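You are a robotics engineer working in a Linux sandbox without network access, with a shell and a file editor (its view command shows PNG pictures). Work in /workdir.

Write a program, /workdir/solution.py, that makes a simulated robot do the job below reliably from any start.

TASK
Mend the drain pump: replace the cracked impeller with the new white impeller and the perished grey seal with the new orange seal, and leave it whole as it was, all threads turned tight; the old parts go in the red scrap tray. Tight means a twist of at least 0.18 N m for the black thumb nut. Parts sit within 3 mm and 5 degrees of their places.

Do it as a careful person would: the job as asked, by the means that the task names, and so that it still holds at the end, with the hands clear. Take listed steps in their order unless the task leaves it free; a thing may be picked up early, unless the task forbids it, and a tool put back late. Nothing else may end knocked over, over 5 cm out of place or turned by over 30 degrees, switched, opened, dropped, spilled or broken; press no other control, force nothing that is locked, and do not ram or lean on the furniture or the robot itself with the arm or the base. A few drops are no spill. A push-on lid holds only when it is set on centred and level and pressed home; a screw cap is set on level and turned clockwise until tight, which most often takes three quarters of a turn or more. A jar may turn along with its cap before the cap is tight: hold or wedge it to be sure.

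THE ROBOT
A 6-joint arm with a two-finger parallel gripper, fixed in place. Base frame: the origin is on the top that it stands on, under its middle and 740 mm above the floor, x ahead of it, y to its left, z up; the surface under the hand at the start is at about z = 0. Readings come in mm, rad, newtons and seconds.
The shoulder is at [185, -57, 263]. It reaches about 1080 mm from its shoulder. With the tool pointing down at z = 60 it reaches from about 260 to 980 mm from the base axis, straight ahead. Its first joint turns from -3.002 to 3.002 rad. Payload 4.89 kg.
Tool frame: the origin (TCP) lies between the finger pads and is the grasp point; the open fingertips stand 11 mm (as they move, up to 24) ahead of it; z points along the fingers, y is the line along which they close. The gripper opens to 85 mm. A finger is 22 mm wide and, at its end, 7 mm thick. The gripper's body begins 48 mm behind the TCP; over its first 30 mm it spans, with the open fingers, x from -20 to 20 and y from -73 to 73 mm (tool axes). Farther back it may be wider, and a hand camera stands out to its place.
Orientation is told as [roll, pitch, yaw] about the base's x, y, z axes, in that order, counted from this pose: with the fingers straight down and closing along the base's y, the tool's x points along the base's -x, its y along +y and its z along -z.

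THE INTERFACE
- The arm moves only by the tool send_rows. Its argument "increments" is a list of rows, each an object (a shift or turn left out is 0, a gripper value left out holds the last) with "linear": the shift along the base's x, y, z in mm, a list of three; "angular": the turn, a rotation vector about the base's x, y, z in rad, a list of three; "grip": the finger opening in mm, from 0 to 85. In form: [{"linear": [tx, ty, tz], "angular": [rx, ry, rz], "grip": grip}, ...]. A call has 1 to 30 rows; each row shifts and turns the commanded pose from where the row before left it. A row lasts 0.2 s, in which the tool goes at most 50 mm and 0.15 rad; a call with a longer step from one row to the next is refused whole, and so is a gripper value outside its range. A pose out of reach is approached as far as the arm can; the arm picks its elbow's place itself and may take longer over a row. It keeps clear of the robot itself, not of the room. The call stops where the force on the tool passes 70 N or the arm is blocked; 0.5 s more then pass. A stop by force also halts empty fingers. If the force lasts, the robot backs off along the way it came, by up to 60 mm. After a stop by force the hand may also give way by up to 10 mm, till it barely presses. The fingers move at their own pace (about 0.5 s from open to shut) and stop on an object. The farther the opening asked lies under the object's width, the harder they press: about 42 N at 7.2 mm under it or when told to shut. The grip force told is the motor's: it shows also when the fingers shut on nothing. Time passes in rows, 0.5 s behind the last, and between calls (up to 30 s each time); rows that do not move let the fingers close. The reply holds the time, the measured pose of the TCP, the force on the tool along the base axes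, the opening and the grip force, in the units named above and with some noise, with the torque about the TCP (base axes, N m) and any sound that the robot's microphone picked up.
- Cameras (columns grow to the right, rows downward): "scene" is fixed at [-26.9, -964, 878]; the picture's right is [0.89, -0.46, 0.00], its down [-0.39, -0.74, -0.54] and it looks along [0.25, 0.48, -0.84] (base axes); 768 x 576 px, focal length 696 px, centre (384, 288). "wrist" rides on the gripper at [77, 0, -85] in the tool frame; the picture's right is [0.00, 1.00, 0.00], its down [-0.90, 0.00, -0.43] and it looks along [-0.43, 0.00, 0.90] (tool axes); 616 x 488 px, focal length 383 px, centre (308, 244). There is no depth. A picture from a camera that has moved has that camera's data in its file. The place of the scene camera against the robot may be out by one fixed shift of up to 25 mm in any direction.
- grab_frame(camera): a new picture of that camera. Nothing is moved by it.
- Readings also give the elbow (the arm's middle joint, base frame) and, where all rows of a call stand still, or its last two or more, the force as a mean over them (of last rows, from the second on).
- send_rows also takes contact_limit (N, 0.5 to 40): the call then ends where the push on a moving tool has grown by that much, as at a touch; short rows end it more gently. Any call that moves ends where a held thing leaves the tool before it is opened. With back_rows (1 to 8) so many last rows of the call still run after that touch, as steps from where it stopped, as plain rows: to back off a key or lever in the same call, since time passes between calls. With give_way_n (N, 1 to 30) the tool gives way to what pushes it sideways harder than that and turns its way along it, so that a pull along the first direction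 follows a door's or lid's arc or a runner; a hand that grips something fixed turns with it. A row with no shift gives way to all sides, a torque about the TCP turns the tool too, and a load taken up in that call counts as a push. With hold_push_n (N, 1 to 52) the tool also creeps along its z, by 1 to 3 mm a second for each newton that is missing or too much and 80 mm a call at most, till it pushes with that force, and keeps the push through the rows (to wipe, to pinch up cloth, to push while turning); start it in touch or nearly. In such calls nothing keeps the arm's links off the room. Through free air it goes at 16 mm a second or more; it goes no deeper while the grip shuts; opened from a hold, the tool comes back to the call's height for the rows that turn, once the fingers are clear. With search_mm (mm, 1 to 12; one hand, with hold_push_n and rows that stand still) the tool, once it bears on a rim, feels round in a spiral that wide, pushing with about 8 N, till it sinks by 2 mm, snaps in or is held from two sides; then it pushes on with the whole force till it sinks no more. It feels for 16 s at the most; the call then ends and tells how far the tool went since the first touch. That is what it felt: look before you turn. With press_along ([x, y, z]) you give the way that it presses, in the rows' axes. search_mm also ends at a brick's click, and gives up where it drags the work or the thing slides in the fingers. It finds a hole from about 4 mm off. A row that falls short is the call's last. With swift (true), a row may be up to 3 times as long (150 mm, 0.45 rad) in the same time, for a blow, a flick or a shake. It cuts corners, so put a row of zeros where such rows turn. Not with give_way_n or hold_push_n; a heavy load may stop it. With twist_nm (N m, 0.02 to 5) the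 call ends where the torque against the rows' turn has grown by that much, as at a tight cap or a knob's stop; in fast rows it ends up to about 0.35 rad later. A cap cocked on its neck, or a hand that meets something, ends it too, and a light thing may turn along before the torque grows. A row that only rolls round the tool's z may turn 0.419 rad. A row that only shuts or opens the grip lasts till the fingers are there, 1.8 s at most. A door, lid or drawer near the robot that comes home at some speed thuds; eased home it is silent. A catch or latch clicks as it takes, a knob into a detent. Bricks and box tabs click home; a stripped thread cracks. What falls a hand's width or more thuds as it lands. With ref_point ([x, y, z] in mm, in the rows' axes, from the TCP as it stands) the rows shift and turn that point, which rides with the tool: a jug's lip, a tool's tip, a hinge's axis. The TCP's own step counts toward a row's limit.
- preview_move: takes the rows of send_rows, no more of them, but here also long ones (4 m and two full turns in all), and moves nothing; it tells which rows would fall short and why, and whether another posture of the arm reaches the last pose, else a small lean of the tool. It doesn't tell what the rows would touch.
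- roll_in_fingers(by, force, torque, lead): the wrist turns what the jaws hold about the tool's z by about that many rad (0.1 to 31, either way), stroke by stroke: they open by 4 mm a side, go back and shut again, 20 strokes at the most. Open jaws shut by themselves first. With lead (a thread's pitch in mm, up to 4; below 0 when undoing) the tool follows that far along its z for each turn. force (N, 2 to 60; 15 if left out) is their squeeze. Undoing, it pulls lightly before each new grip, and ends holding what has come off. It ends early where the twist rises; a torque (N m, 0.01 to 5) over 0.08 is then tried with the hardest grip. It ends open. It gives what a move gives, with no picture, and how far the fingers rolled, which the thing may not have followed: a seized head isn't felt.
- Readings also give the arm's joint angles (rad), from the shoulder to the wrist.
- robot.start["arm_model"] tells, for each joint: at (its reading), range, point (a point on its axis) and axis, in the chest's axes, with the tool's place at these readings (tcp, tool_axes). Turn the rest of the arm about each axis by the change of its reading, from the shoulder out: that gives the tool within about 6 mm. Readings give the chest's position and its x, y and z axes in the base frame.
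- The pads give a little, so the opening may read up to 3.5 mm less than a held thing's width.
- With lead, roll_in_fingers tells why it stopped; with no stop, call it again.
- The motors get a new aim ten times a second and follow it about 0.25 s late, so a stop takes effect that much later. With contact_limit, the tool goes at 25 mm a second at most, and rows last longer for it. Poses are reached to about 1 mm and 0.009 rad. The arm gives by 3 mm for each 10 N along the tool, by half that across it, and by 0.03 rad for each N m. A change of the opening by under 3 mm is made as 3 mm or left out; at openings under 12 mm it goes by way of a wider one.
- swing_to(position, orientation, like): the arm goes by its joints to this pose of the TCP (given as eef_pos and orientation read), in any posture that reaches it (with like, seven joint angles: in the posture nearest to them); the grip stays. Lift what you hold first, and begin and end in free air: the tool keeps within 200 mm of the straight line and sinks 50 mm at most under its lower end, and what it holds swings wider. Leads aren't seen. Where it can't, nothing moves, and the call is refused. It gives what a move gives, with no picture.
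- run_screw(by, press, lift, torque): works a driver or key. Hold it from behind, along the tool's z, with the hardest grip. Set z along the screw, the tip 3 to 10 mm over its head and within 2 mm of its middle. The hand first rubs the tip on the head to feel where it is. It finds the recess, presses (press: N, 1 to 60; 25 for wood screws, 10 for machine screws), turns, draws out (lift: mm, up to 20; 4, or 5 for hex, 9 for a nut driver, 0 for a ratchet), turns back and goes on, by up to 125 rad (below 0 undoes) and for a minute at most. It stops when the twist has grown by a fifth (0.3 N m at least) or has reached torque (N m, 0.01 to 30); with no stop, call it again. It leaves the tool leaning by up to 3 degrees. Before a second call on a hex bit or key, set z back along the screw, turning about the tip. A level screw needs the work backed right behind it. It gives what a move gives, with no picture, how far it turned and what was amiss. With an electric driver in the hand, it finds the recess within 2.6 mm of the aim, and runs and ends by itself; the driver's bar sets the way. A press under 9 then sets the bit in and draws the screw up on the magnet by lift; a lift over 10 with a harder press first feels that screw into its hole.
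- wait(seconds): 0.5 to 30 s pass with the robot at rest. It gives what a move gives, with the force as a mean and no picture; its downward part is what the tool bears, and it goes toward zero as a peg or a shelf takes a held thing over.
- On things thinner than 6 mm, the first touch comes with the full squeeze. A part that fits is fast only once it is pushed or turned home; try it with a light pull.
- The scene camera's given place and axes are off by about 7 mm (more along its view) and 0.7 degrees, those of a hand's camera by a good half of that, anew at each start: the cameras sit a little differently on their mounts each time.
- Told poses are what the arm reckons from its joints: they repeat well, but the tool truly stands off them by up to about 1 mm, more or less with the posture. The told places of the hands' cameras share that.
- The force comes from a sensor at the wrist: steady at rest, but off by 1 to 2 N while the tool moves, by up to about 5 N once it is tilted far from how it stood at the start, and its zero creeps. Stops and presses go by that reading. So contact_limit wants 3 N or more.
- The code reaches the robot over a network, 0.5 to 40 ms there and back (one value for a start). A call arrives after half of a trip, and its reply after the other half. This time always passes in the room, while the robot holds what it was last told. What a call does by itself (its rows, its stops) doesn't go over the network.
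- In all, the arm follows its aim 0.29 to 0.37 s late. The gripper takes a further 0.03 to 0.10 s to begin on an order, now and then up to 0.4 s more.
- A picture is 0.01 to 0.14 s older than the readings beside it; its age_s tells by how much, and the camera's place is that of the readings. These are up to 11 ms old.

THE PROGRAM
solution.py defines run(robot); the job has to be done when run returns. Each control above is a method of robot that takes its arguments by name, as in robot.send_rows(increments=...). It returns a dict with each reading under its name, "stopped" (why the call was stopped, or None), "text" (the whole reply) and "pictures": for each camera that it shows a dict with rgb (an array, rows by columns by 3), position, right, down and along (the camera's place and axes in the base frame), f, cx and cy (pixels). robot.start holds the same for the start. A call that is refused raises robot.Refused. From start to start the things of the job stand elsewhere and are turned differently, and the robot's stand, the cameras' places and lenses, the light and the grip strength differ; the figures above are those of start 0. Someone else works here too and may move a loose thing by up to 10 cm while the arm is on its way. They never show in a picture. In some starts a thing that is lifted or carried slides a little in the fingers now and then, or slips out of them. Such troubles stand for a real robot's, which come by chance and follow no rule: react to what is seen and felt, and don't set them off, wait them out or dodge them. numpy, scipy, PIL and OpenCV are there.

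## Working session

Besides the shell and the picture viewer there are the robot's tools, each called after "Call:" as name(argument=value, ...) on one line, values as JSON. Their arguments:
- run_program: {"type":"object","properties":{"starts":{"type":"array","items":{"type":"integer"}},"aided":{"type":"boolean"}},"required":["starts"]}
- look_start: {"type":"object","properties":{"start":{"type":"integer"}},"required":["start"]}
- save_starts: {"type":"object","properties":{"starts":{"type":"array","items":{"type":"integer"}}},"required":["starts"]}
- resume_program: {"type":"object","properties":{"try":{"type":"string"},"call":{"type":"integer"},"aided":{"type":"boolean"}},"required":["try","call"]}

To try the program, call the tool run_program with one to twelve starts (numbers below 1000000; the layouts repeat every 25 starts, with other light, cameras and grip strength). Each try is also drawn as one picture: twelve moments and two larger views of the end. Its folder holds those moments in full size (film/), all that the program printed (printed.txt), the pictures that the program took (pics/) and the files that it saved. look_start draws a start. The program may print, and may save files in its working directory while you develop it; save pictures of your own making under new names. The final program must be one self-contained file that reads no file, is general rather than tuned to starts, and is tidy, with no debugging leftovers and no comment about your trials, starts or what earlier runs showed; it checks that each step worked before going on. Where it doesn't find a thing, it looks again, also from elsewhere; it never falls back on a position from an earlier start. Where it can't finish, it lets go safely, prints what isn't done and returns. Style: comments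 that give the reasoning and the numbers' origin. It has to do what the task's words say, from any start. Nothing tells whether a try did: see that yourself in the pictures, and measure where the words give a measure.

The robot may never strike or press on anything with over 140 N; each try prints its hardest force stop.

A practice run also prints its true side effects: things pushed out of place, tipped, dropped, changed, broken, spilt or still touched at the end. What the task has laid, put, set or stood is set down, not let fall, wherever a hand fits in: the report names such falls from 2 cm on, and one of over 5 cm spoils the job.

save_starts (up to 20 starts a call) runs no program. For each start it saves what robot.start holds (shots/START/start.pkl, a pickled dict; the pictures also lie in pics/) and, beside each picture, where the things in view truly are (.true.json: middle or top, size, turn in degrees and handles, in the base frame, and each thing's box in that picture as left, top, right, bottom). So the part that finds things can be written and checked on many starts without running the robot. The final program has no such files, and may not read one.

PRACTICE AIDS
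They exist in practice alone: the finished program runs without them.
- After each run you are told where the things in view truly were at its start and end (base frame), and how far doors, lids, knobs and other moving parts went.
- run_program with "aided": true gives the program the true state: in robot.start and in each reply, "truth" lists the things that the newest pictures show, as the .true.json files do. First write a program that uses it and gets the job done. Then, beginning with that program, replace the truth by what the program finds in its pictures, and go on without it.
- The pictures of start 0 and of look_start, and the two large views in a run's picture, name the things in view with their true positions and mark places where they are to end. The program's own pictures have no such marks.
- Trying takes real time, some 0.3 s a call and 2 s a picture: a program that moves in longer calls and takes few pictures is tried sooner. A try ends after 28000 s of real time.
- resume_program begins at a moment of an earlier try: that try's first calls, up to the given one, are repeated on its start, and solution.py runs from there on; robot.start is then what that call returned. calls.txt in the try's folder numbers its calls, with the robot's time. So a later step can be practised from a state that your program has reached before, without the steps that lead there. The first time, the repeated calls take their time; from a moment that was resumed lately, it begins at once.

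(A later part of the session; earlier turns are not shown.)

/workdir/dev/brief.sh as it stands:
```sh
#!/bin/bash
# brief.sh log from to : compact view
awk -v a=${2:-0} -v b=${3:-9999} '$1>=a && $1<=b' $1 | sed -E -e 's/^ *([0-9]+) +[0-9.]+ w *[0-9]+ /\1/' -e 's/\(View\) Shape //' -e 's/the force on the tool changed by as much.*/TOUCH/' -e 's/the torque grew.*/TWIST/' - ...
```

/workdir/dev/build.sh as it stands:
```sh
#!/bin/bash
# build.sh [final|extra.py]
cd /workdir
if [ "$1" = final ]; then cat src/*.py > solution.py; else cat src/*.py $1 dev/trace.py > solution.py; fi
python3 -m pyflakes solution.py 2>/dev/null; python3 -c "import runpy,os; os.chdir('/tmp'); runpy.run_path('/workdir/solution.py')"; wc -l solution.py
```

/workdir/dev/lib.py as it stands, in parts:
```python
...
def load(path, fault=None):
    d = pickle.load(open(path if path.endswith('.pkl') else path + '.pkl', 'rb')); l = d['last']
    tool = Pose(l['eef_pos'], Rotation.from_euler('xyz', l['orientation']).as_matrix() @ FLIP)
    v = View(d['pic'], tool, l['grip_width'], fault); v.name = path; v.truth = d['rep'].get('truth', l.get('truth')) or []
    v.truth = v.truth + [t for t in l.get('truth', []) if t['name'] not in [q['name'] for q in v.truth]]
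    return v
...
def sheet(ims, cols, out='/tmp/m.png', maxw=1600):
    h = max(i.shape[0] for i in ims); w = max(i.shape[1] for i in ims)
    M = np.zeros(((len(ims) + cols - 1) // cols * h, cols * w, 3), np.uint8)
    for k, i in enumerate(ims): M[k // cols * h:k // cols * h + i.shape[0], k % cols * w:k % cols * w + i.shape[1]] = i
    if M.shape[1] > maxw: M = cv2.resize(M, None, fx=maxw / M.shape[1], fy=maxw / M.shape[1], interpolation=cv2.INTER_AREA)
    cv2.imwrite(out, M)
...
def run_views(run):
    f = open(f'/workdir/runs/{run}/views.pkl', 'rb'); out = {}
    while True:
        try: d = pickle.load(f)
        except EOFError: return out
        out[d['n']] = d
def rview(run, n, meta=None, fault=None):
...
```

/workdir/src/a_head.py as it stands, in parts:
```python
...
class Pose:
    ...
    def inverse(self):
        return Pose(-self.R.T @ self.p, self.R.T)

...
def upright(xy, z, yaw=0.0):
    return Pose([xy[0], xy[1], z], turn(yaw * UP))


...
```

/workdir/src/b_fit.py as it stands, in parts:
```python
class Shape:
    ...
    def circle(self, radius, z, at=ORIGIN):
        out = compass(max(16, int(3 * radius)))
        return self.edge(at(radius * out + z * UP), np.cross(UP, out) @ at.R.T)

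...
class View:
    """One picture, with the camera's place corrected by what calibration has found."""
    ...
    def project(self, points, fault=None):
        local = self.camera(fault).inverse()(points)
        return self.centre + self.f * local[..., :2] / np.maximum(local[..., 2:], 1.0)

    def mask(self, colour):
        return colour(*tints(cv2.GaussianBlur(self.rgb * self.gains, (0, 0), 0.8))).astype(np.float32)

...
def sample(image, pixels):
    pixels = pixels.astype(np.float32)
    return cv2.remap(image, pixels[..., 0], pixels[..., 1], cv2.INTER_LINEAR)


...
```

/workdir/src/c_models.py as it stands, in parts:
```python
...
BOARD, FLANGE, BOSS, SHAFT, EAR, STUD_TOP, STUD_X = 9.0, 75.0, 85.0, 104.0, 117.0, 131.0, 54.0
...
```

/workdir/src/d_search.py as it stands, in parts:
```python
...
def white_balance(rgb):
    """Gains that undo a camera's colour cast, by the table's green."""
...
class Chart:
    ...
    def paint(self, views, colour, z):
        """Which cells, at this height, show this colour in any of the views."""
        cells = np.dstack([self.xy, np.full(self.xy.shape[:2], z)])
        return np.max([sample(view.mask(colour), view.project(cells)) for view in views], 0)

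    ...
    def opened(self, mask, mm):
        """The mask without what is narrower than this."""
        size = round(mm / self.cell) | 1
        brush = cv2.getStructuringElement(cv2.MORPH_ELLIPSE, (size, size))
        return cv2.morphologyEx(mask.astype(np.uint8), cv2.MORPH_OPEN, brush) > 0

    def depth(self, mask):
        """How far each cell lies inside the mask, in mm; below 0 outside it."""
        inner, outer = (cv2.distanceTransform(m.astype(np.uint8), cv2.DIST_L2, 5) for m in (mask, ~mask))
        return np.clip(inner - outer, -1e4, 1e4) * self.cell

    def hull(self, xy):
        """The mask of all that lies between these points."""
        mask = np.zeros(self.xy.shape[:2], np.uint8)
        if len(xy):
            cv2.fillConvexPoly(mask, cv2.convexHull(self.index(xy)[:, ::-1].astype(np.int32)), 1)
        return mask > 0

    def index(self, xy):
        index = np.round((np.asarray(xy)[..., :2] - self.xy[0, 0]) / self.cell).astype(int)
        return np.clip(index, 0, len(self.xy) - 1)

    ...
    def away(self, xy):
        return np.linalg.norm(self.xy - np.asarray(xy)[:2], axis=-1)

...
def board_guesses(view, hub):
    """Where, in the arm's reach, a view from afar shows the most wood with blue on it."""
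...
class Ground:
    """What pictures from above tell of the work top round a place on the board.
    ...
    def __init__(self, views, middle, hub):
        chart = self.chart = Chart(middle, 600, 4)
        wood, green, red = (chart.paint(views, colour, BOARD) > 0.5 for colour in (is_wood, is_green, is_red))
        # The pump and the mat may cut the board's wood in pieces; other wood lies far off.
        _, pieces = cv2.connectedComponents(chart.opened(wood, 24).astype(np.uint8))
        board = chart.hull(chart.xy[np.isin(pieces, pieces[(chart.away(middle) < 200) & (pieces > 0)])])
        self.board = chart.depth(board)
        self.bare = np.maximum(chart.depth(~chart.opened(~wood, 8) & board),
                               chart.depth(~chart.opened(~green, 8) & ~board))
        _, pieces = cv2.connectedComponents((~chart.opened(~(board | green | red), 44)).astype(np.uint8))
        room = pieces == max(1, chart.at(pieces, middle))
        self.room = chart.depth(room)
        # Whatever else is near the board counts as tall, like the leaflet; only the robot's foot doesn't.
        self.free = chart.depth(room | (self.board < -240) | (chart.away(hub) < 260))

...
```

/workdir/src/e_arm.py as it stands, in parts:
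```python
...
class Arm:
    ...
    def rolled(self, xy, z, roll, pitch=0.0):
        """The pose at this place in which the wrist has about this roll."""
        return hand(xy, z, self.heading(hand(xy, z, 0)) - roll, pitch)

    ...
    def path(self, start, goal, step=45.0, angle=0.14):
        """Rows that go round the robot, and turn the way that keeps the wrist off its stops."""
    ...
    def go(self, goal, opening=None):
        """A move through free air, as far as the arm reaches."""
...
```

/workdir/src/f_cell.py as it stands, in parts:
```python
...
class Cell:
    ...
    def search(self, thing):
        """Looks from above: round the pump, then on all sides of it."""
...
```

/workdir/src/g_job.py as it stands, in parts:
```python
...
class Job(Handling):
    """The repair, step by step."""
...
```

```bash
cd /workdir; W=260 dev/brief.sh runs/023_start10/log.txt 624 634; W=260 dev/brief.sh runs/023_start10/log.txt 662 670 | grep -v TRUTH; cat > /tmp/v.py <<'EOF'
exec(open('/workdir/dev/lib.py').read())
ims=[]
for run, ns, p in (('023_start10', None, (779, (459.6, -291.0, 25.9))), ('023_start11', None, (634, (-201.4, -463.8, 15.2))), ('023_start2', None, (257, (268, -658, 22)))):
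    meta = run_views(run); ks = [k for k in sorted(meta) if k <= p[0]][-4:]
    for k in ks:
        v = rview(run, k, meta); im = (255 * (v.rgb / 255) ** 0.7).astype(np.uint8)[:, :, ::-1].copy()
        c = v.project(np.array(p[1])); cv2.circle(im, tuple(int(q) for q in c), 35, (255, 0, 255), 1); ims.append(im)
sheet(ims, 4, maxw=2000)
EOF
python3 /tmp/v.py
```

```text
624     . 4r [80.6,-445.2,41.5] [-0.021,1.047,-1.581] F[0.7,0.2,-0.7] Tz0.03 g36.1/0 j-0.08   
624    > locate first thumb nut
625     . 9r [80.6,-445.2,356.5] [-0.021,1.046,-1.581] F[-0.2,0.8,-0.9] Tz-0.11 g36.1/0 j-0.08   
626     . 24r [80.5,-404.1,356.7] [0.007,-0.001,0.492] F[0.1,0.7,-0.2] Tz-0.03 g0.0/34 j-2.35   
627     . 11r [80.6,-403.9,339.9] [0.007,-0.001,0.492] F[-0.1,1.0,0.1] Tz-0.02 g0.0/34 j-2.35   {'out of reach,approached as far as the arm can': "row 3 (row 3: the arm would meet the robot's body; short by 9.0 mm and 0.0 rad)"}
629     . 13r [80.7,-403.9,339.9] [0.007,-0.001,0.492] F[-0.2,1.1,0.0] Tz-0.02 g0.0/34 j-2.35   {'out of reach,approached as far as the arm can': "row 1 (row 1: the arm would meet the robot's body; short by 10.0 mm and 0.122 rad)"}
631     . 24r [80.6,-404.0,338.9] [0.007,-0.001,0.483] F[0.3,1.1,0.4] Tz-0.02 g0.0/34 j-2.34   {'out of reach,approached as far as the arm can': "row 1 (row 1: the arm would meet the robot's body; short by 5.0 mm and 0.122 rad)"}
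633     . 30r [80.6,-404.0,339.0] [0.007,-0.001,0.483] F[0.2,0.9,0.4] Tz-0.02 g0.0/34 j-2.34   {'out of reach,approached as far as the arm can': "row 1 (row 1: the arm would meet the robot's body; short by 2.0 mm and 0.14 rad)"}
634     = hunt <75.7 -402.0 41.4 y1.573 l1.560> 1.23 cpu 4
634     > found first thumb nut <75.7 -402.0 41.4 y1.573 l1.560> <80.1 -403.6 14.0 y0.010 l1.357>
634  > pick_up first thumb nut
662  . 2r [75.1,-395.2,213.1] [0.0,0.093,-1.562] F[0.2,0.4,-0.3] Tz-0.03 g43.9/0 j-0.30   
663  . 17r [76.3,-401.5,246.1] [-0.005,0.019,0.023] F[0.5,0.7,-0.6] Tz-0.04 g0.0/35 j-1.88   {'out of reach,approached as far as the arm can': "row 13 (row 13: the arm would meet the robot's body; short by 1.0 mm and 0.07 rad)"}
665  . 9r [76.7,-401.8,231.0] [0.0,0.01,-0.509] F[-0.1,0.3,0.4] Tz-0.01 g0.0/34 j-1.35   {'out of reach,approached as far as the arm can': "row 5 (row 5: the arm would meet the robot's body; short by 4.0 mm and 0.14 rad)"}
667  . 17r [76.7,-401.8,231.0] [0.0,0.01,-0.508] F[-0.1,0.4,0.3] Tz0.00 g0.0/34 j-1.35   {'out of reach,approached as far as the arm can': "row 1 (row 1: the arm would meet the robot's body; short by 1.0 mm and 0.14 rad)"}
669  . 28r [76.7,-401.8,231.0] [0.0,0.01,-0.508] F[-0.1,0.5,0.4] Tz-0.01 g0.0/34 j-1.35   {'out of reach,approached as far as the arm can': "row 1 (row 1: the arm would meet the robot's body; short by 1.0 mm and 0.14 rad)"}
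670  = hunt <79.2 -398.1 18.2 y1.626 l1.516> 0.89 cpu 5
670  > found first thumb nut <79.2 -398.1 18.2 y1.626 l1.516> <75.7 -402.0 41.4 y1.572 l1.560>
670> put_on first thumb nut
670 > fetch first thumb nut
670  > pick_up first thumb nut
```

View /tmp/m.png

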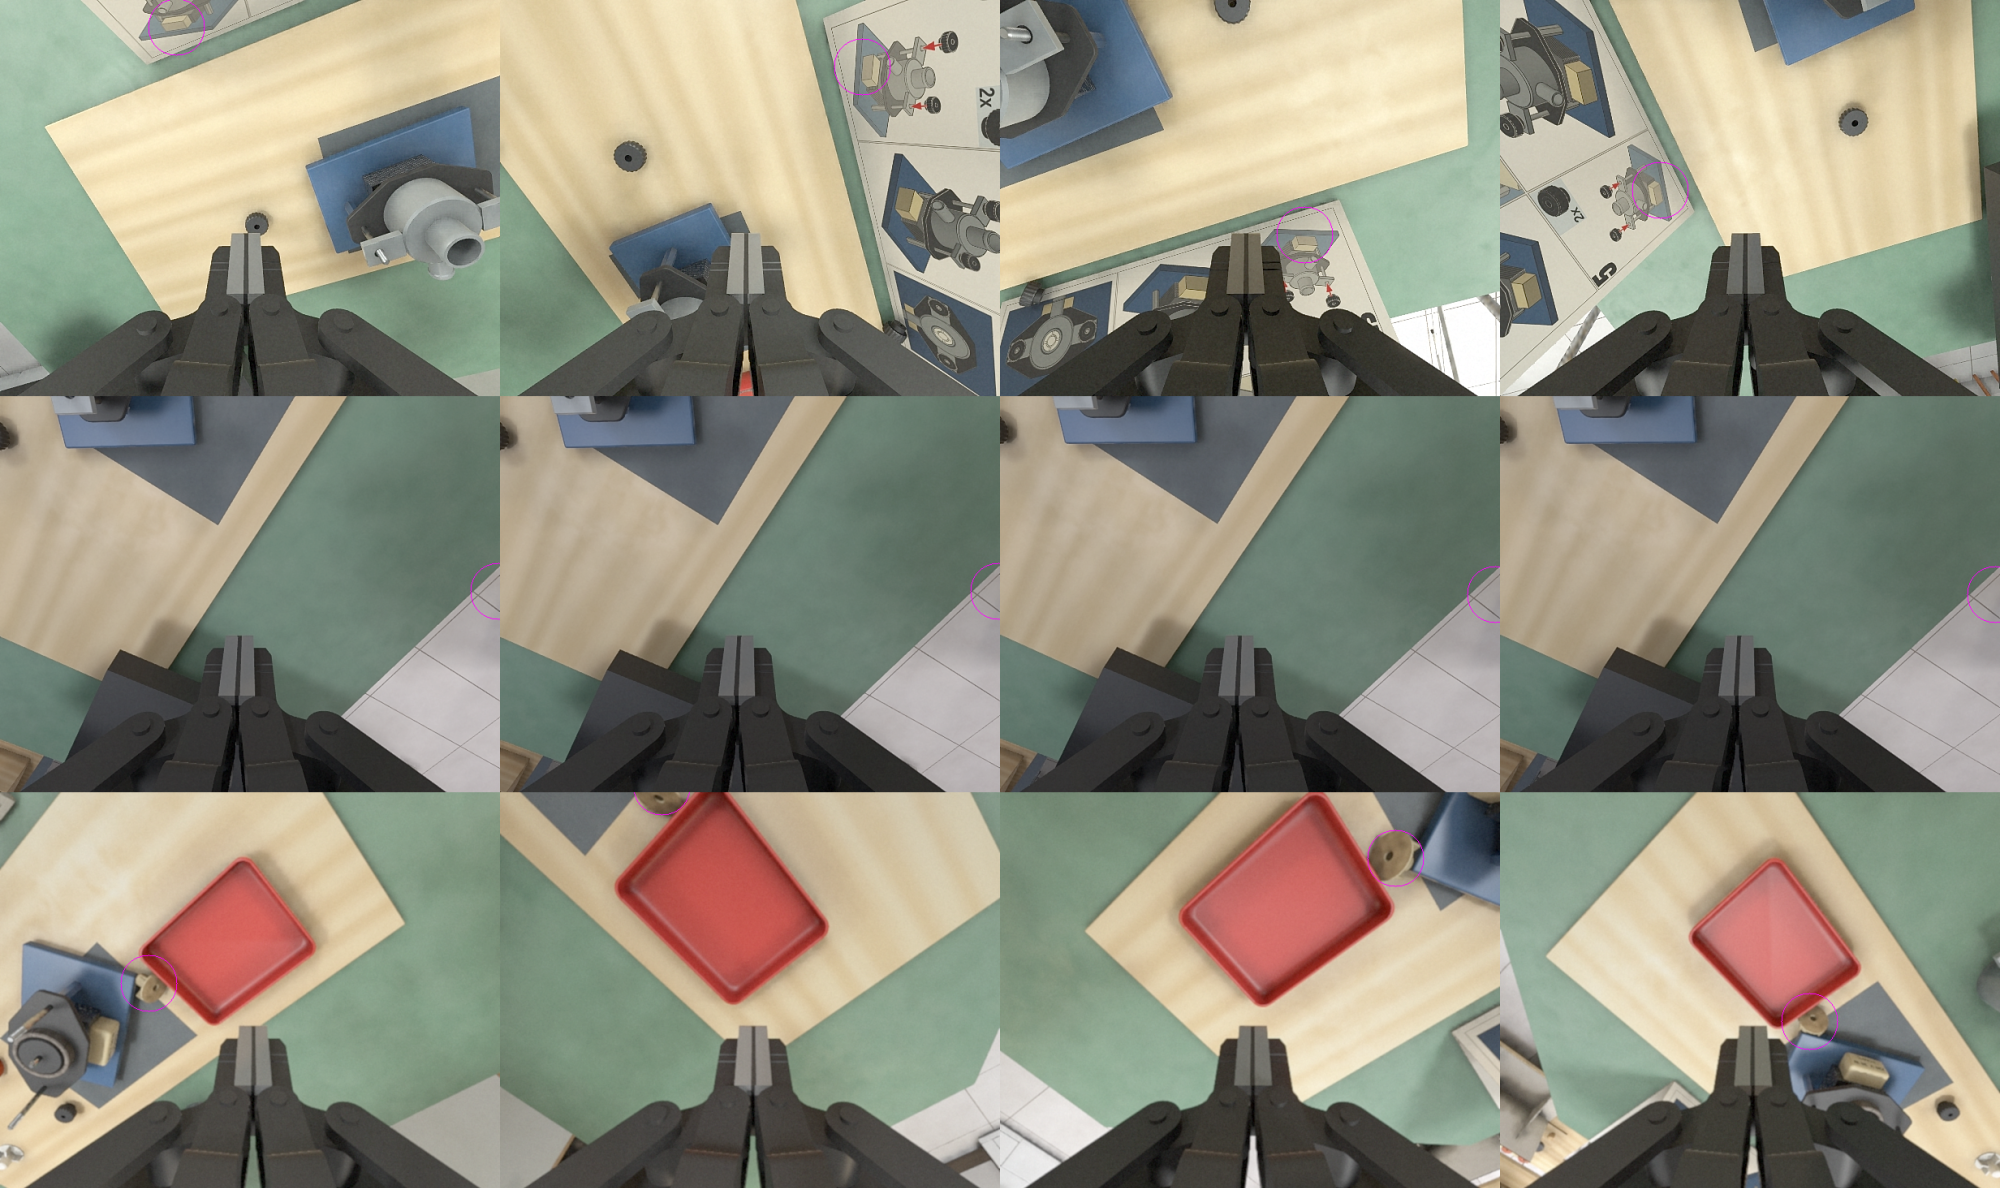

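```bash
cd /workdir; cat > dev/h2.py <<'EOF'

import re
def run(robot):
    job = Job(robot); arm = job.arm
    print('hub', arm.hub)
    for bearing in (-1.9, -1.2, 0, 1.6):
        arm.go(arm.rolled(arm.hub + 560 * np.array([math.cos(bearing), math.sin(bearing)]), 400, 0))
        for z in (25, 110, 200, 255, 300, 350, 470):
            out = []
            for roll in (-2.8, -2.35, -1.6, -0.8, 0, 0.8, 1.6, 2.35, 2.8):
                at = lambda r: arm.rolled(arm.hub + r * np.array([math.cos(bearing), math.sin(bearing)]), z, roll)
                rows = arm.path(arm.tool, at(500), 150, 0.7); n = len(rows)
                rs = list(range(500, 180, -20))
                for a, b in zip(rs, rs[1:]): rows += arm.path(at(a), at(b), 100, 1)
                r = robot.preview_move(increments=rows).get('would fall short')
                if r:
                    k = int(re.search(r'\d+', r).group()) - n
                    out.append('%d%s' % (rs[max(0, k - 1)], 'b' if 'body' in r.split(';')[0] else 'j'))
                else: out.append('ok')
            print(bearing, z, ' '.join(out))
EOF
dev/build.sh dev/h2.py
```

```text
1824 solution.py
```

Call:
run_program(starts=[10], aided=true)

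```text
start 10: the program ran to its end; ended at 16 s after 256 calls; force stops 0; side effects: none; picture: runs/024_start10/film.png
truly, at the start (base frame, mm): pump motor middle [232.0, -447.0, 70.0], turned -89.0 degrees; new orange seal middle [368.0, -440.0, 15.0], turned -121.0 degrees; grey pump chamber middle [218.0, -448.0, 110.0], turned -89.0 degrees; new white impeller middle [400.0, -210.0, 21.0], turned 61.0 degrees; black thumb nut middle [231.0, -393.0, 126.0], turned -89.0 degrees; black thumb nut middle [233.0, -501.0, 126.0], turned -89.0 degrees; tray top [211.0, -691.0, 13.0], turned -91.0 degrees; red scrap tray middle [211.0, -691.0, 23.0], turned -91.0 degrees; pump repair board middle [266.0, -482.0, 5.0], turned -91.0 degrees
truly, at the end (base frame, mm): pump motor middle [232.0, -447.0, 70.0], turned -89.0 degrees; new orange seal middle [368.0, -440.0, 15.0], turned -121.0 degrees; grey pump chamber middle [218.0, -448.0, 110.0], turned -89.0 degrees; new white impeller middle [400.0, -210.0, 21.0], turned 61.0 degrees; black thumb nut middle [231.0, -393.0, 126.0], turned -89.0 degrees; black thumb nut middle [233.0, -501.0, 126.0], turned -89.0 degrees; tray top [211.0, -691.0, 13.0], turned -91.0 degrees
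hub [59.9   -0.082]
-1.9 25 500b 500b 500b 500b 500b 500b 500b 500b 500b
-1.9 110 500b 500b 500b 500b 500b 500b 500b 500b 500b
-1.9 200 500b 500b 500b 500b 500b 500b 500b 500b 500b
-1.9 255 500b 500b 500b 500b 500b 500b 500b 500b 500b
-1.9 300 500b 500b 500b 500b 500b 500b 500b 500b 500b
-1.9 350 500b 500b 500b 500b 500b 500b 500b 500b 500b
-1.9 470 500b 500b 500b 500b 500b 500b 500b 500b 500b
-1.2 25 300b 300b 280b 280b 280b 300b 300b 300b 300b
-1.2 110 280b 280b 280b 260b 260b 280b 260b 260b 260b
-1.2 200 ok ok 220b ok 220b ok 220b ok ok
-1.2 255 ok ok 220b ok ok ok 220b ok ok
-1.2 300 ok ok ok ok ok ok ok ok ok
-1.2 350 ok ok ok ok ok ok ok ok ok
-1.2 470 ok ok ok ok ok ok ok ok ok
0 25 300b 300b 280b 300b 300b 300b 300b 300b 300b
0 110 260b 260b 260b 260b 260b 260b 260b 260b 260b
0 200 ok ok 220b ok 220b ok 220b ok ok
0 255 ok ok 220b ok ok ok 220b ok ok
0 300 ok ok ok ok ok ok ok ok ok
0 350 ok ok ok ok ok ok ok ok ok
0 470 ok ok ok ok ok ok ok ok ok
1.6 25 300b 300b 300b 300b 300b 300b 300b 300b 300b
1.6 110 260b 260b 260b 260b 260b 260b 260b 260b 260b
1.6 200 340b 340b 340b 340b 340b 340b 340b 340b 340b
1.6 255 360b 360b 360b 360b 360b 360b 360b 360b 360b
1.6 300 380b 380b 380b 380b 380b 380b 380b 380b 380b
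1.6 350 400b 400b 400b 400b 400b 400b 400b 400b 400b
1.6 470 400b 400b 400b 400b 400b 400b 400b 400b 400b
t 16 wall 99 cpu 2 calls 256
```

```bash
cd /workdir; cat > /tmp/v.py <<'EOF'
exec(open('/workdir/dev/lib.py').read())
ims=[]
for run, pump, pts in (('023_start11', (266,-472), [(407,-61),(-201,-464)]), ('023_start10', (232,-447), [(459.6,-291),(430,-607)]), ('023_start4',(224,478),[]), ('023_start14',(536,-176),[]), ('023_start12',(260,-481),[]), ('023_start2',(292,-550),[])):
    meta = run_views(run); ks = [k for k in sorted(meta) if meta[k]['camera']=='wrist'][1:5]
    vs = [rview(run, k, meta) for k in ks]
    g = Ground(vs, np.array(pump), np.array([60.,0]))
    ch = g.chart; cells = np.dstack([ch.xy, np.full(ch.xy.shape[:2], 9.)])
    im = np.max([sample(v.rgb, v.project(cells)) for v in vs], 0).astype(np.uint8)[:, :, ::-1].copy()
    im = cv2.resize(im, None, fx=2, fy=2)
    for layer, col in ((g.room, (255, 0, 255)), (g.free, (0, 0, 255))):
        cs, _ = cv2.findContours(cv2.resize((layer > 0).astype(np.uint8), None, fx=2, fy=2), cv2.RETR_LIST, cv2.CHAIN_APPROX_NONE); cv2.drawContours(im, cs, -1, col, 1)
    for p in pts + [(60, 0)]: cv2.circle(im, tuple(int(q) for q in 2 * ch.index(np.array(p))[::-1]), 6, (0, 255, 255), 2)
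    ims.append(im)
sheet(ims, 3, maxw=1800)
EOF
python3 /tmp/v.py
```

```text
(no output)
```

View /tmp/m.png

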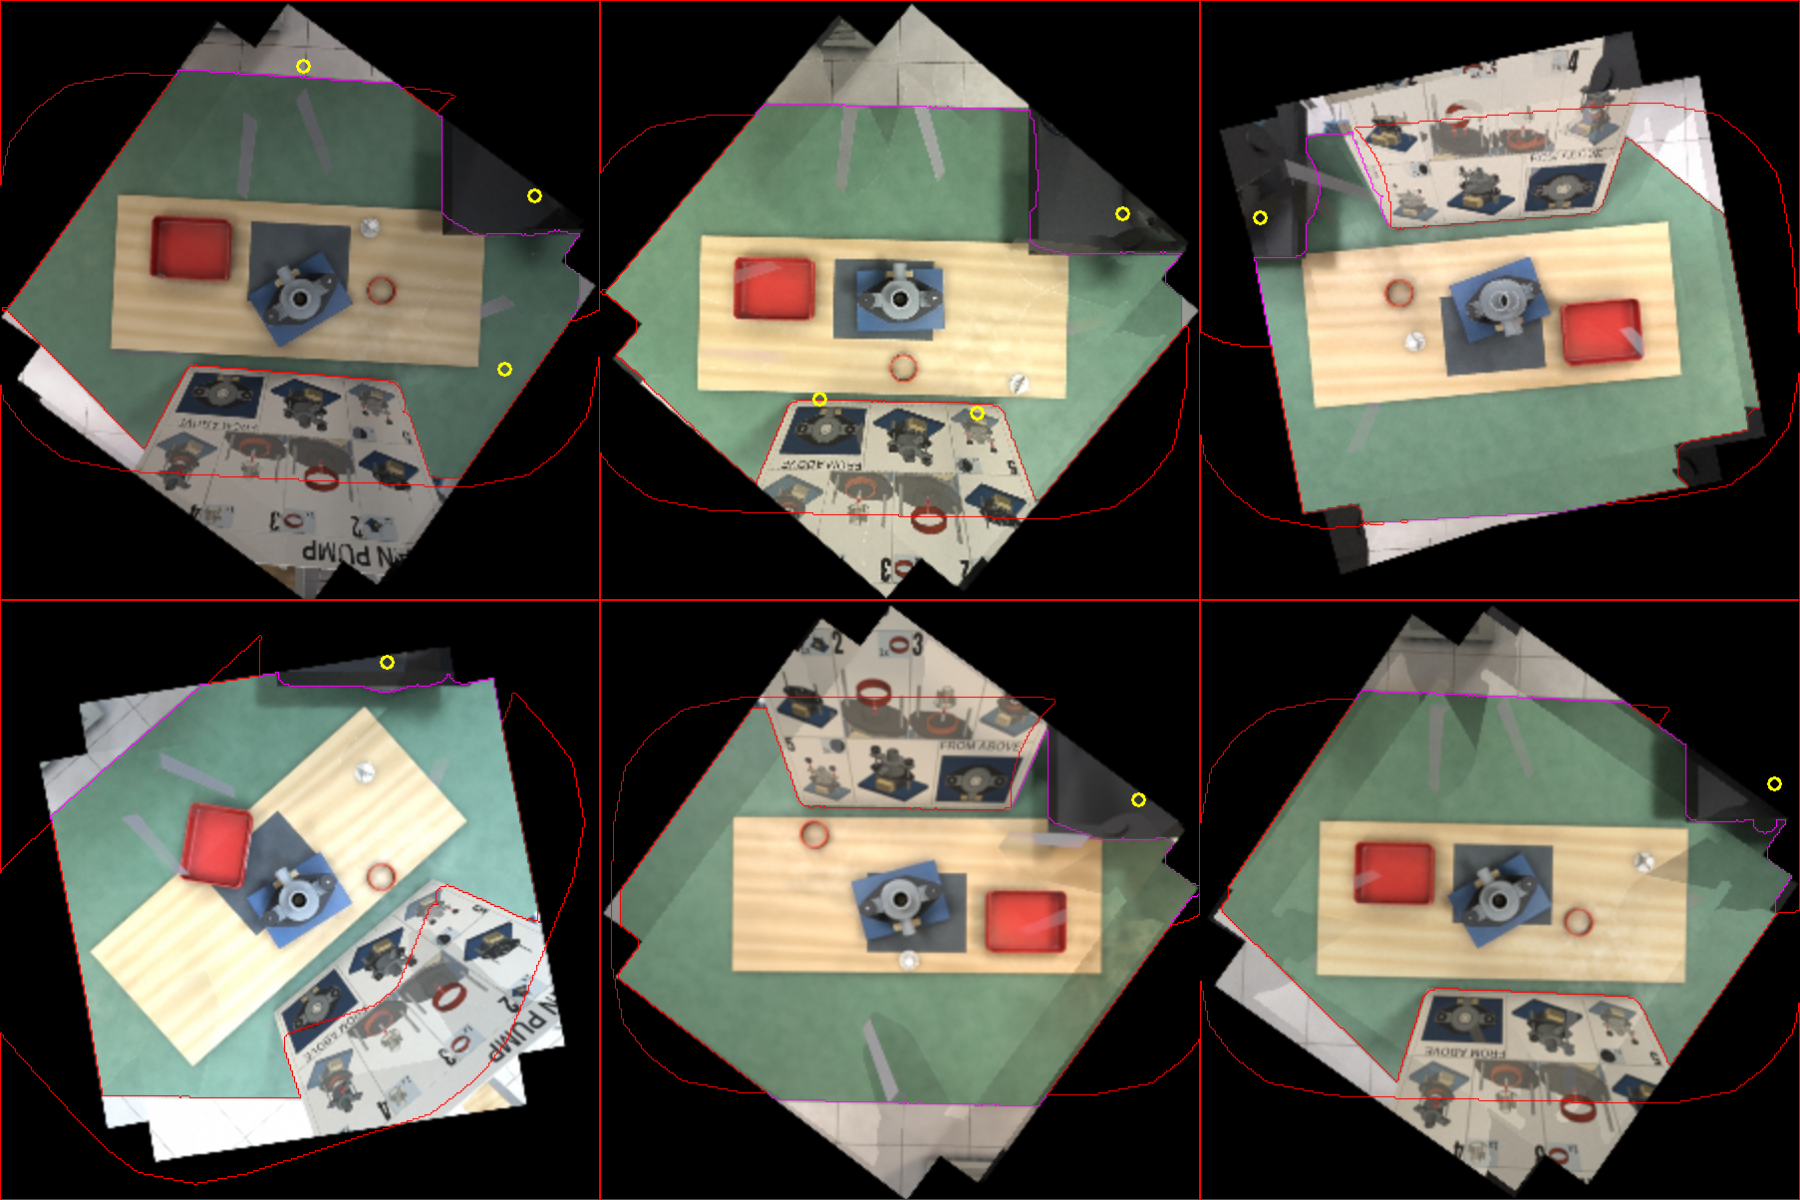

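```bash
cd /workdir; python3 - <<'EOF'
p='src/d_search.py'; s=open(p).read()
old=s[s.index("        # The pump and the mat may cut"):s.index("        self.board = chart.depth(board)")]
new='''        # The pump and the mat may cut the board's wood in pieces. Other wood lies far off, and what
        # passes for wood on the leaflet is narrow.
        _, pieces = cv2.connectedComponents(chart.opened(wood, 24).astype(np.uint8))
        board = chart.hull(chart.xy[np.isin(pieces, pieces[chart.opened(wood, 72) & (chart.away(middle) < 280)])])
'''
open('/tmp/d_old.py','w').write(s)
open(p,'w').write(s.replace(old,new))
EOF
cat > dev/t17.py <<'EOF'
exec(open('/workdir/dev/lib.py').read())
New = Ground; G = dict(globals()); exec(open('/tmp/d_old.py').read(), G); Old = G['Ground']
ims=[]; done=set()
for run in sorted(glob.glob('/workdir/runs/' + (sys.argv[1] if len(sys.argv) > 1 else '02[1-3]') + '_*')):
    run = os.path.basename(run)
    meta = run_views(run); ks = [k for k in sorted(meta) if meta[k]['camera']=='wrist' and meta[k]['tool'][0][2] > 440 and k < 30][-4:]
    vs = [rview(run, k, meta) for k in ks]
    st = int(run.split('start')[1]) % 25
    tr = {t['name']: t for v in vs for t in v.truth}
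    if not tr: tr = pickle.load(open('/workdir/dev/layouts.pkl','rb'))[st]
    else:
        L = pickle.load(open('/workdir/dev/layouts.pkl','rb')) if os.path.exists('/workdir/dev/layouts.pkl') else {}
        L[st] = tr; pickle.dump(L, open('/workdir/dev/layouts.pkl','wb'))
    b = tr['pump repair board']; pump = np.array(tr['pump motor']['centre']); out = []
    for cls in (Old, New):
        g = cls(vs, pump, np.array([60.,0])); ch = g.chart
        loc = upright(b['centre'], 0, math.radians(b['yaw'])).inverse()(np.dstack([ch.xy, np.zeros(ch.xy.shape[:2])]))
        inside = np.minimum(b['size'][0] / 2 - abs(loc[..., 0]), b['size'][1] / 2 - abs(loc[..., 1]))
        out += [-inside[g.board > 0].min(), inside[g.board < 0].max()]
    wood = ch.paint(vs, is_wood, BOARD) > 0.5
    print(run, b['size'], np.round(out), 'false wood', int(np.sum(wood & (inside < -10))), 'depth %.0f' % ch.depth(wood)[(inside < -10) & (ch.away(pump) < 320)].max())
    if max(out) > 14: ims.append(np.dstack([wood * 255, (g.board > 0) * 100, (inside > 0) * 100]).astype(np.uint8))
if ims: sheet(ims, 5)
EOF
python3 dev/t17.py
```

```text
Traceback (most recent call last):
  File "/workdir/dev/t17.py", line 14, in <module>
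    b = tr['pump repair board']; pump = np.array(tr['pump motor']['centre']); out = []
        ~~^^^^^^^^^^^^^^^^^^^^^
KeyError: 'pump repair board'
```

```bash
cd /workdir; sed -i "s/tr = {t\['name'\]: t for v in vs for t in v.truth}/tr = {t['name']: t for k in sorted(meta, reverse=True) for t in meta[k]['truth'] or []}/" dev/t17.py; python3 dev/t17.py
```

```text
021_start13 [740.0, 310.0, 9.0] [ 4. 24.  4. 24.] false wood 282 depth 12
021_start16 [740.0, 310.0, 9.0] [3. 9. 3. 9.] false wood 595 depth 11
022_start15 [740.0, 310.0, 9.0] [ 6. 34.  6. 34.] false wood 274 depth 11
022_start17 [740.0, 310.0, 9.0] [4. 5. 4. 5.] false wood 340 depth 12
022_start18 [740.0, 310.0, 9.0] [5. 4. 5. 4.] false wood 364 depth 12
022_start19 [740.0, 310.0, 9.0] [4. 5. 4. 5.] false wood 285 depth 12
022_start20 [740.0, 310.0, 9.0] [ 4. 22.  4. 22.] false wood 359 depth 12
022_start21 [740.0, 310.0, 9.0] [ 6. 16.  6. 16.] false wood 400 depth 8
022_start22 [740.0, 310.0, 9.0] [3. 5. 3. 5.] false wood 1362 depth 17
022_start23 [740.0, 310.0, 9.0] [ 5. 17.  5. 17.] false wood 318 depth 12
022_start24 [740.0, 310.0, 9.0] [4. 4. 4. 4.] false wood 382 depth 12
022_start3 [740.0, 310.0, 9.0] [  6. 155.   6. 155.] false wood 151 depth 8
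022_start8 [740.0, 310.0, 9.0] [ 5. 16.  5. 16.] false wood 458 depth 11
022_start9 [740.0, 310.0, 9.0] [5. 3. 5. 3.] false wood 457 depth 11
023_start0 [740.0, 310.0, 9.0] [5. 7. 5. 7.] false wood 518 depth 12
023_start1 [740.0, 310.0, 9.0] [4. 5. 4. 5.] false wood 325 depth 13
023_start10 [740.0, 310.0, 9.0] [ 4. 15.  4. 15.] false wood 339 depth 13
023_start11 [740.0, 310.0, 9.0] [ 4. 32.  4. 32.] false wood 274 depth 8
023_start12 [740.0, 310.0, 9.0] [ 5. 27.  5. 27.] false wood 317 depth 12
023_start14 [740.0, 310.0, 9.0] [154.   3.   3.   3.] false wood 5824 depth 26
023_start2 [740.0, 310.0, 9.0] [5. 4. 5. 4.] false wood 295 depth 12
023_start22 [740.0, 310.0, 9.0] [4. 5. 4. 5.] false wood 1367 depth 17
023_start4 [740.0, 310.0, 9.0] [4. 6. 4. 6.] false wood 1467 depth 29
023_start5 [740.0, 310.0, 9.0] [5. 7. 5. 7.] false wood 413 depth 13
023_start6 [740.0, 310.0, 9.0] [5. 4. 5. 4.] false wood 385 depth 9
023_start7 [740.0, 310.0, 9.0] [4. 4. 4. 4.] false wood 2830 depth 24
```

View /tmp/m.png

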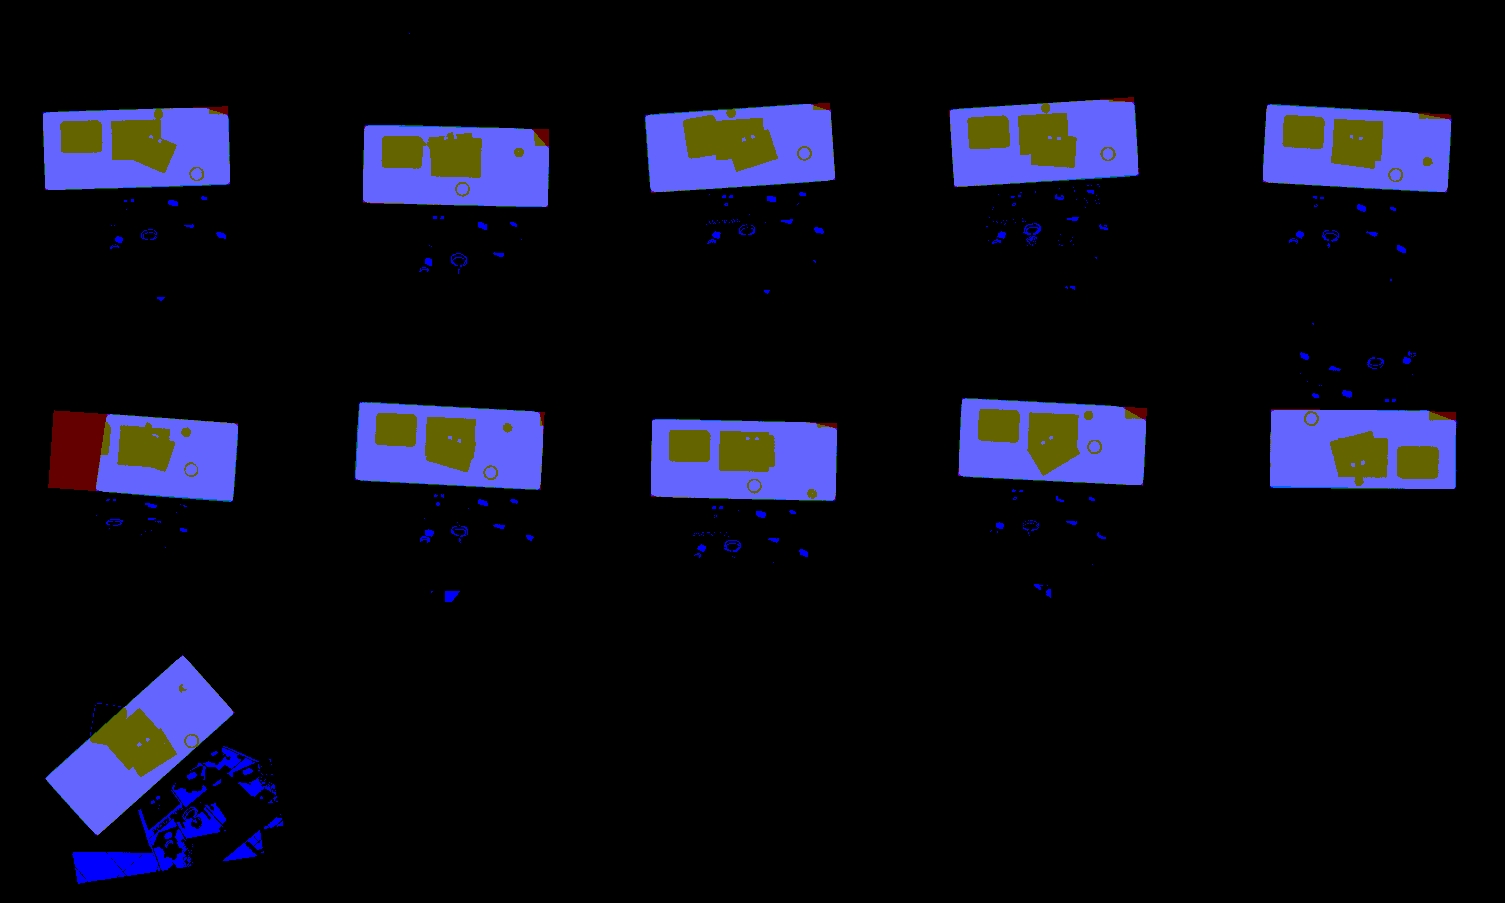

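```bash
cd /workdir; cat > /tmp/v.py <<'EOF'
exec(open('/workdir/dev/lib.py').read())
ims=[]
for run in ('022_start3', '023_start14'):
    meta = run_views(run); ks = [k for k in sorted(meta) if meta[k]['camera']=='wrist' and meta[k]['tool'][0][2] > 440 and k < 30][-4:]
    for k in ks:
        v = rview(run, k, meta); im = np.clip(v.rgb * v.gains, 0, 255).astype(np.uint8)[:, :, ::-1].copy()
        cs, _ = cv2.findContours(v.mask(is_wood).astype(np.uint8), cv2.RETR_LIST, cv2.CHAIN_APPROX_NONE); cv2.drawContours(im, cs, -1, (255, 0, 255), 1); ims.append(im)
    print(v.gains)
sheet(ims, 4, '/tmp/m2.png', maxw=2000)
EOF
python3 /tmp/v.py
```

```text
[0.95 1.   1.05]
[1.07 1.   0.94]
```

View /tmp/m2.png

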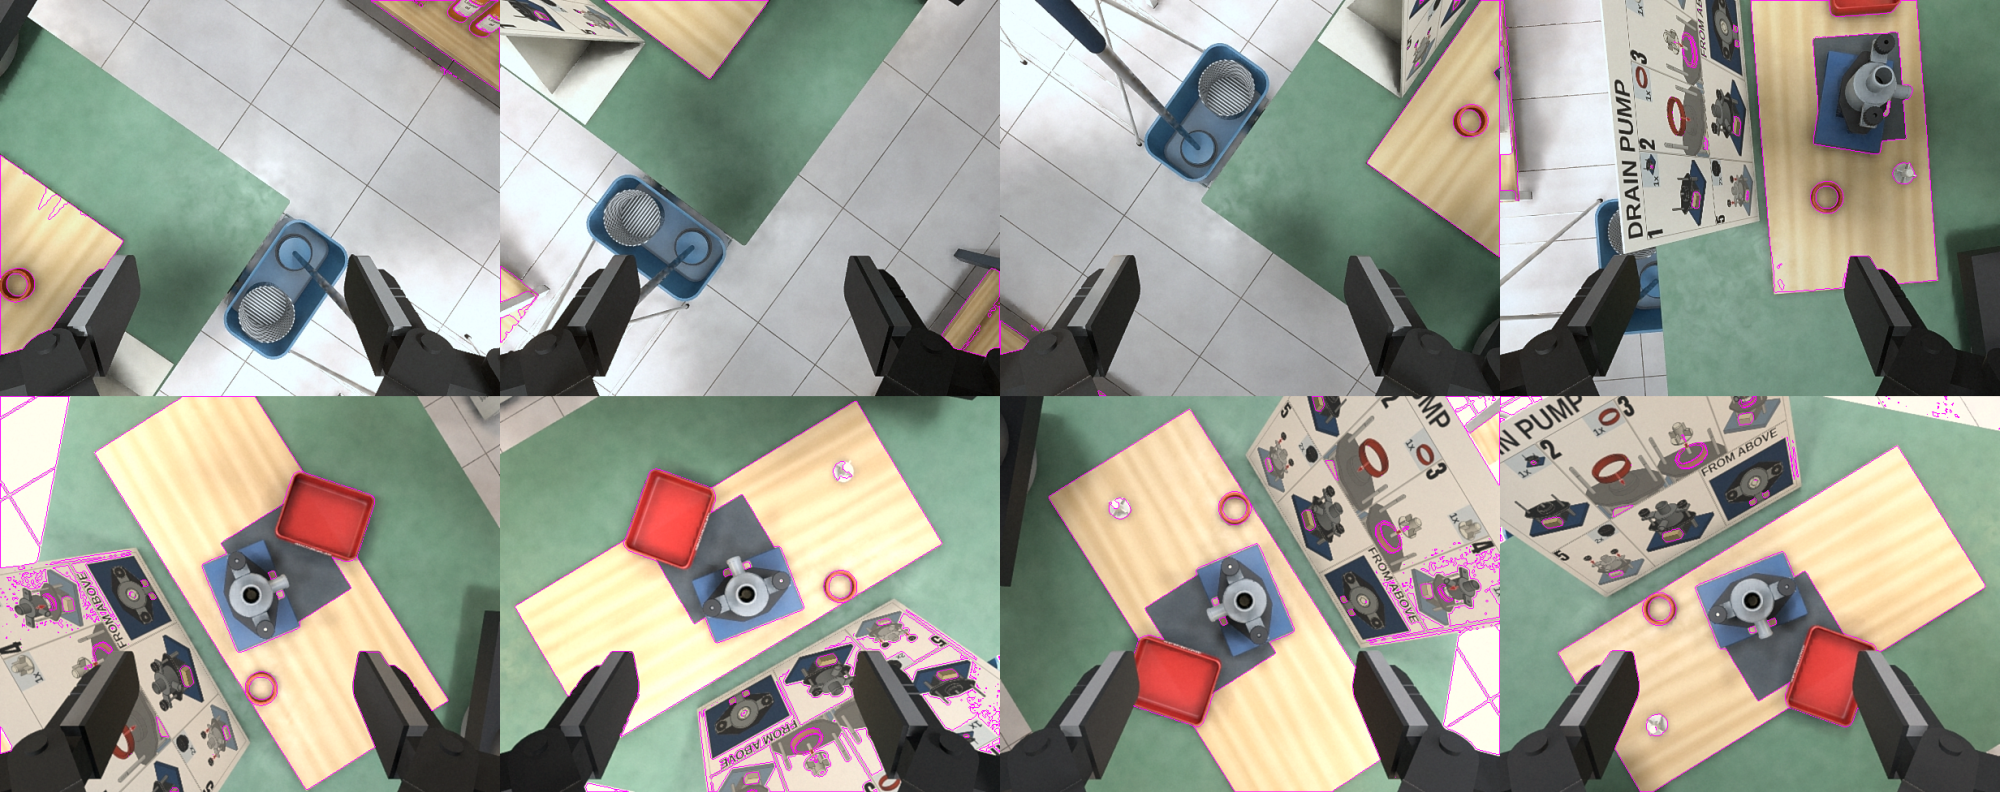

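```bash
cd /workdir; ls shots | tr '\n' ' '; cat > dev/t18.py <<'EOF'
exec(open('/workdir/dev/lib.py').read())
L = pickle.load(open('/workdir/dev/layouts.pkl','rb')); ims = []
for d in sorted(glob.glob('/workdir/shots/*'), key=lambda d: int(os.path.basename(d))):
    n = int(os.path.basename(d)); s = pickle.load(open(d + '/start.pkl', 'rb')); pic = s['pictures']['scene']
    hub = (s['chest position'] + np.array(s['arm_model']['point'][0]) @ s['chest axes'])[:2]
    v = View(pic, gains=white_balance(pic['rgb'])); g = board_guesses(v, hub); p = np.array(L[n % 25]['pump motor']['centre'][:2])
    e = [int(np.linalg.norm(q - p)) for q in g]; print(n, e, end='; ')
    if not e or e[0] > 200:
        im = np.clip(v.rgb * v.gains, 0, 255).astype(np.uint8)[:, :, ::-1].copy()
        cs, _ = cv2.findContours(v.mask(is_wood).astype(np.uint8), cv2.RETR_LIST, cv2.CHAIN_APPROX_NONE); cv2.drawContours(im, cs, -1, (255, 0, 255), 1); ims.append(im)
if ims: sheet(ims, 3)
EOF
python3 dev/t18.py; W=150 dev/brief.sh runs/022_start3/log.txt 1 30 | grep -v -E "TRUTH|= fit"
```

```text
0 1 10 11 12 13 14 15 16 17 18 19 2 20 21 22 23 24 3 4 5 6 7 8 9 0 [78, 281]; 1 [69, 730]; 2 [24, 355]; 3 [21, 803]; 4 [82, 280]; 5 [72, 282]; 6 [176, 335]; 7 [69, 728]; 8 [166, 186]; 9 [229, 135]; 10 [31, 326]; 11 [40, 633]; 12 [103, 874]; 13 [47, 304]; 14 [139, 355]; 15 [63, 370]; 16 [189, 167]; 17 [53, 649]; 18 [94, 669]; 19 [15, 343]; 20 [111, 285]; 21 [113, 238]; 22 [29, 721]; 23 [52, 706]; 24 [65, 292]; 1  . picture scene
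2  . 18r [-252.3,-731.7,431.0] [0.0,0.002,0.009] F[0.1,-0.1,0.2] Tz0.00 g85.1/0 j-2.15   {'out of reach,approached as far as the arm can': "row 1 (row
3  = sightings (View) pump Chart arr -> ((0.35,<211.5 -579.7 0.0 y-0.636 l0.000>),(0.35,<286.9 -563.1 0.0 y-0.511 l0.000>),(0.32,<183.3 -520.4 0.0 y-0
4  . 17r [-252.3,-731.7,431.1] [0.0,0.002,0.009] F[-0.1,0.0,0.3] Tz0.00 g85.1/0 j-2.15   {'out of reach,approached as far as the arm can': "row 1 (row
5  = sightings (View) pump Chart arr -> ((0.42,<200.4 -576.4 0.0 y-0.129 l0.000>),(0.38,<288.3 -564.0 0.0 y-0.535 l0.000>),(0.38,<182.5 -521.0 0.0 y-0
6  . 21r [-252.4,-731.7,431.1] [0.0,0.002,0.009] F[0.0,0.1,0.2] Tz0.00 g85.1/0 j-2.15   {'out of reach,approached as far as the arm can': "row 1 (row 
7  = sightings (View) pump Chart arr -> ((0.36,<208.6 -579.6 0.0 y2.513 l0.000>),(0.36,<181.4 -520.1 0.0 y-0.195 l0.000>),(0.35,<286.7 -561.9 0.0 y2.5
8  . 30r [-252.3,-731.7,431.1] [0.0,0.002,0.009] F[0.1,-0.2,0.1] Tz0.00 g85.1/0 j-2.15   {'out of reach,approached as far as the arm can': "row 1 (row
9  = sightings (View) pump Chart arr -> ((0.37,<286.9 -561.0 0.0 y2.605 l0.000>),(0.37,<210.2 -583.6 0.0 y2.443 l0.000>),(0.35,<180.9 -520.5 0.0 y-0.1
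10  . 30r [664.9,-195.3,458.5] [-0.003,0.311,1.721] F[0.5,-0.1,0.1] Tz-0.01 g85.1/0 j-2.17   
11  . 15r [561.6,250.5,470.6] [0.002,0.447,2.524] F[1.0,-0.4,1.0] Tz0.00 g85.1/0 j-2.19   
12  = sightings (View) pump Chart arr -> ((0.38,<703.8 40.6 0.0 y-2.474 l0.000>),(0.22,<691.9 -97.7 0.0 y-0.624 l0.000>))
13  . 13r [605.7,259.1,470.7] [-0.004,0.452,0.977] F[-0.5,-0.3,0.3] Tz0.02 g85.1/0 j-0.60   
14  = sightings (View) pump Chart arr -> ((0.37,<709.2 32.6 0.0 y-2.453 l0.000>),(0.19,<699.1 -104.2 0.0 y-0.491 l0.000>))
15  . 13r [614.6,213.6,470.8] [0.004,0.442,-0.613] F[-0.6,0.2,-0.6] Tz-0.04 g85.1/0 j0.59   
16  = sightings (View) pump Chart arr -> ((0.53,<696.2 -95.7 0.0 y-0.357 l0.000>),(0.32,<704.0 58.5 0.0 y-2.822 l0.000>))
17  . 13r [571.1,204.9,470.7] [-0.002,0.452,-2.173] F[0.9,-0.3,-0.2] Tz0.03 g85.1/0 j2.18   
18  = sightings (View) pump Chart arr -> ((0.31,<681.2 51.2 0.0 y0.451 l0.000>))
19  . 7r [591.5,-17.0,471.3] [-0.005,0.442,-2.594] F[0.9,0.2,-0.2] Tz0.02 g85.1/0 j2.17   
20  = sightings (View) pump Chart arr -> ((0.34,<693.1 -150.9 0.0 y1.655 l0.000>),(0.33,<700.1 -67.0 0.0 y1.347 l0.000>))
21  . 13r [637.4,-27.9,471.4] [0.005,0.452,-1.038] F[-0.1,0.1,-0.1] Tz-0.03 g85.1/0 j0.59   
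22  = sightings (View) pump Chart arr -> ((0.32,<701.1 -72.4 0.0 y1.382 l0.000>),(0.13,<651.4 -178.6 0.0 y-1.286 l0.000>))
23  . 13r [647.6,17.2,471.2] [0.003,0.443,0.56] F[-0.1,-0.1,-0.1] Tz-0.02 g85.1/0 j-0.60   
24  = sightings (View) pump Chart arr -> ((0.37,<711.8 -151.4 0.0 y1.331 l0.000>),(0.21,<719.1 -23.1 0.0 y1.263 l0.000>))
25  . 13r [603.1,28.2,472.0] [-0.005,0.449,2.105] F[1.4,-0.3,0.8] Tz-0.03 g85.1/0 j-2.19   
26  = sightings (View) pump Chart arr -> ((0.34,<713.3 -63.1 0.0 y1.472 l0.000>),(0.34,<702.4 -149.2 0.0 y1.581 l0.000>))
27  . 10r [493.1,-329.0,470.1] [0.002,0.44,1.412] F[0.4,-0.5,0.8] Tz-0.02 g85.1/0 j-2.19   
28  = sightings (View) pump Chart arr -> ((0.72,<278.1 -497.6 0.0 y-1.894 l0.000>),(0.29,<688.3 -236.5 0.0 y1.449 l0.000>),(0.28,<306.9 -552.6 0.0 y-1
28 < find_pump <278.1 -497.6 0.0 y-1.894 l0.000>
29 . 7r [296.9,-470.1,472.0] [-0.005,0.447,0.936] F[0.4,-0.1,0.0] Tz-0.01 g85.1/0 j-2.18   
```

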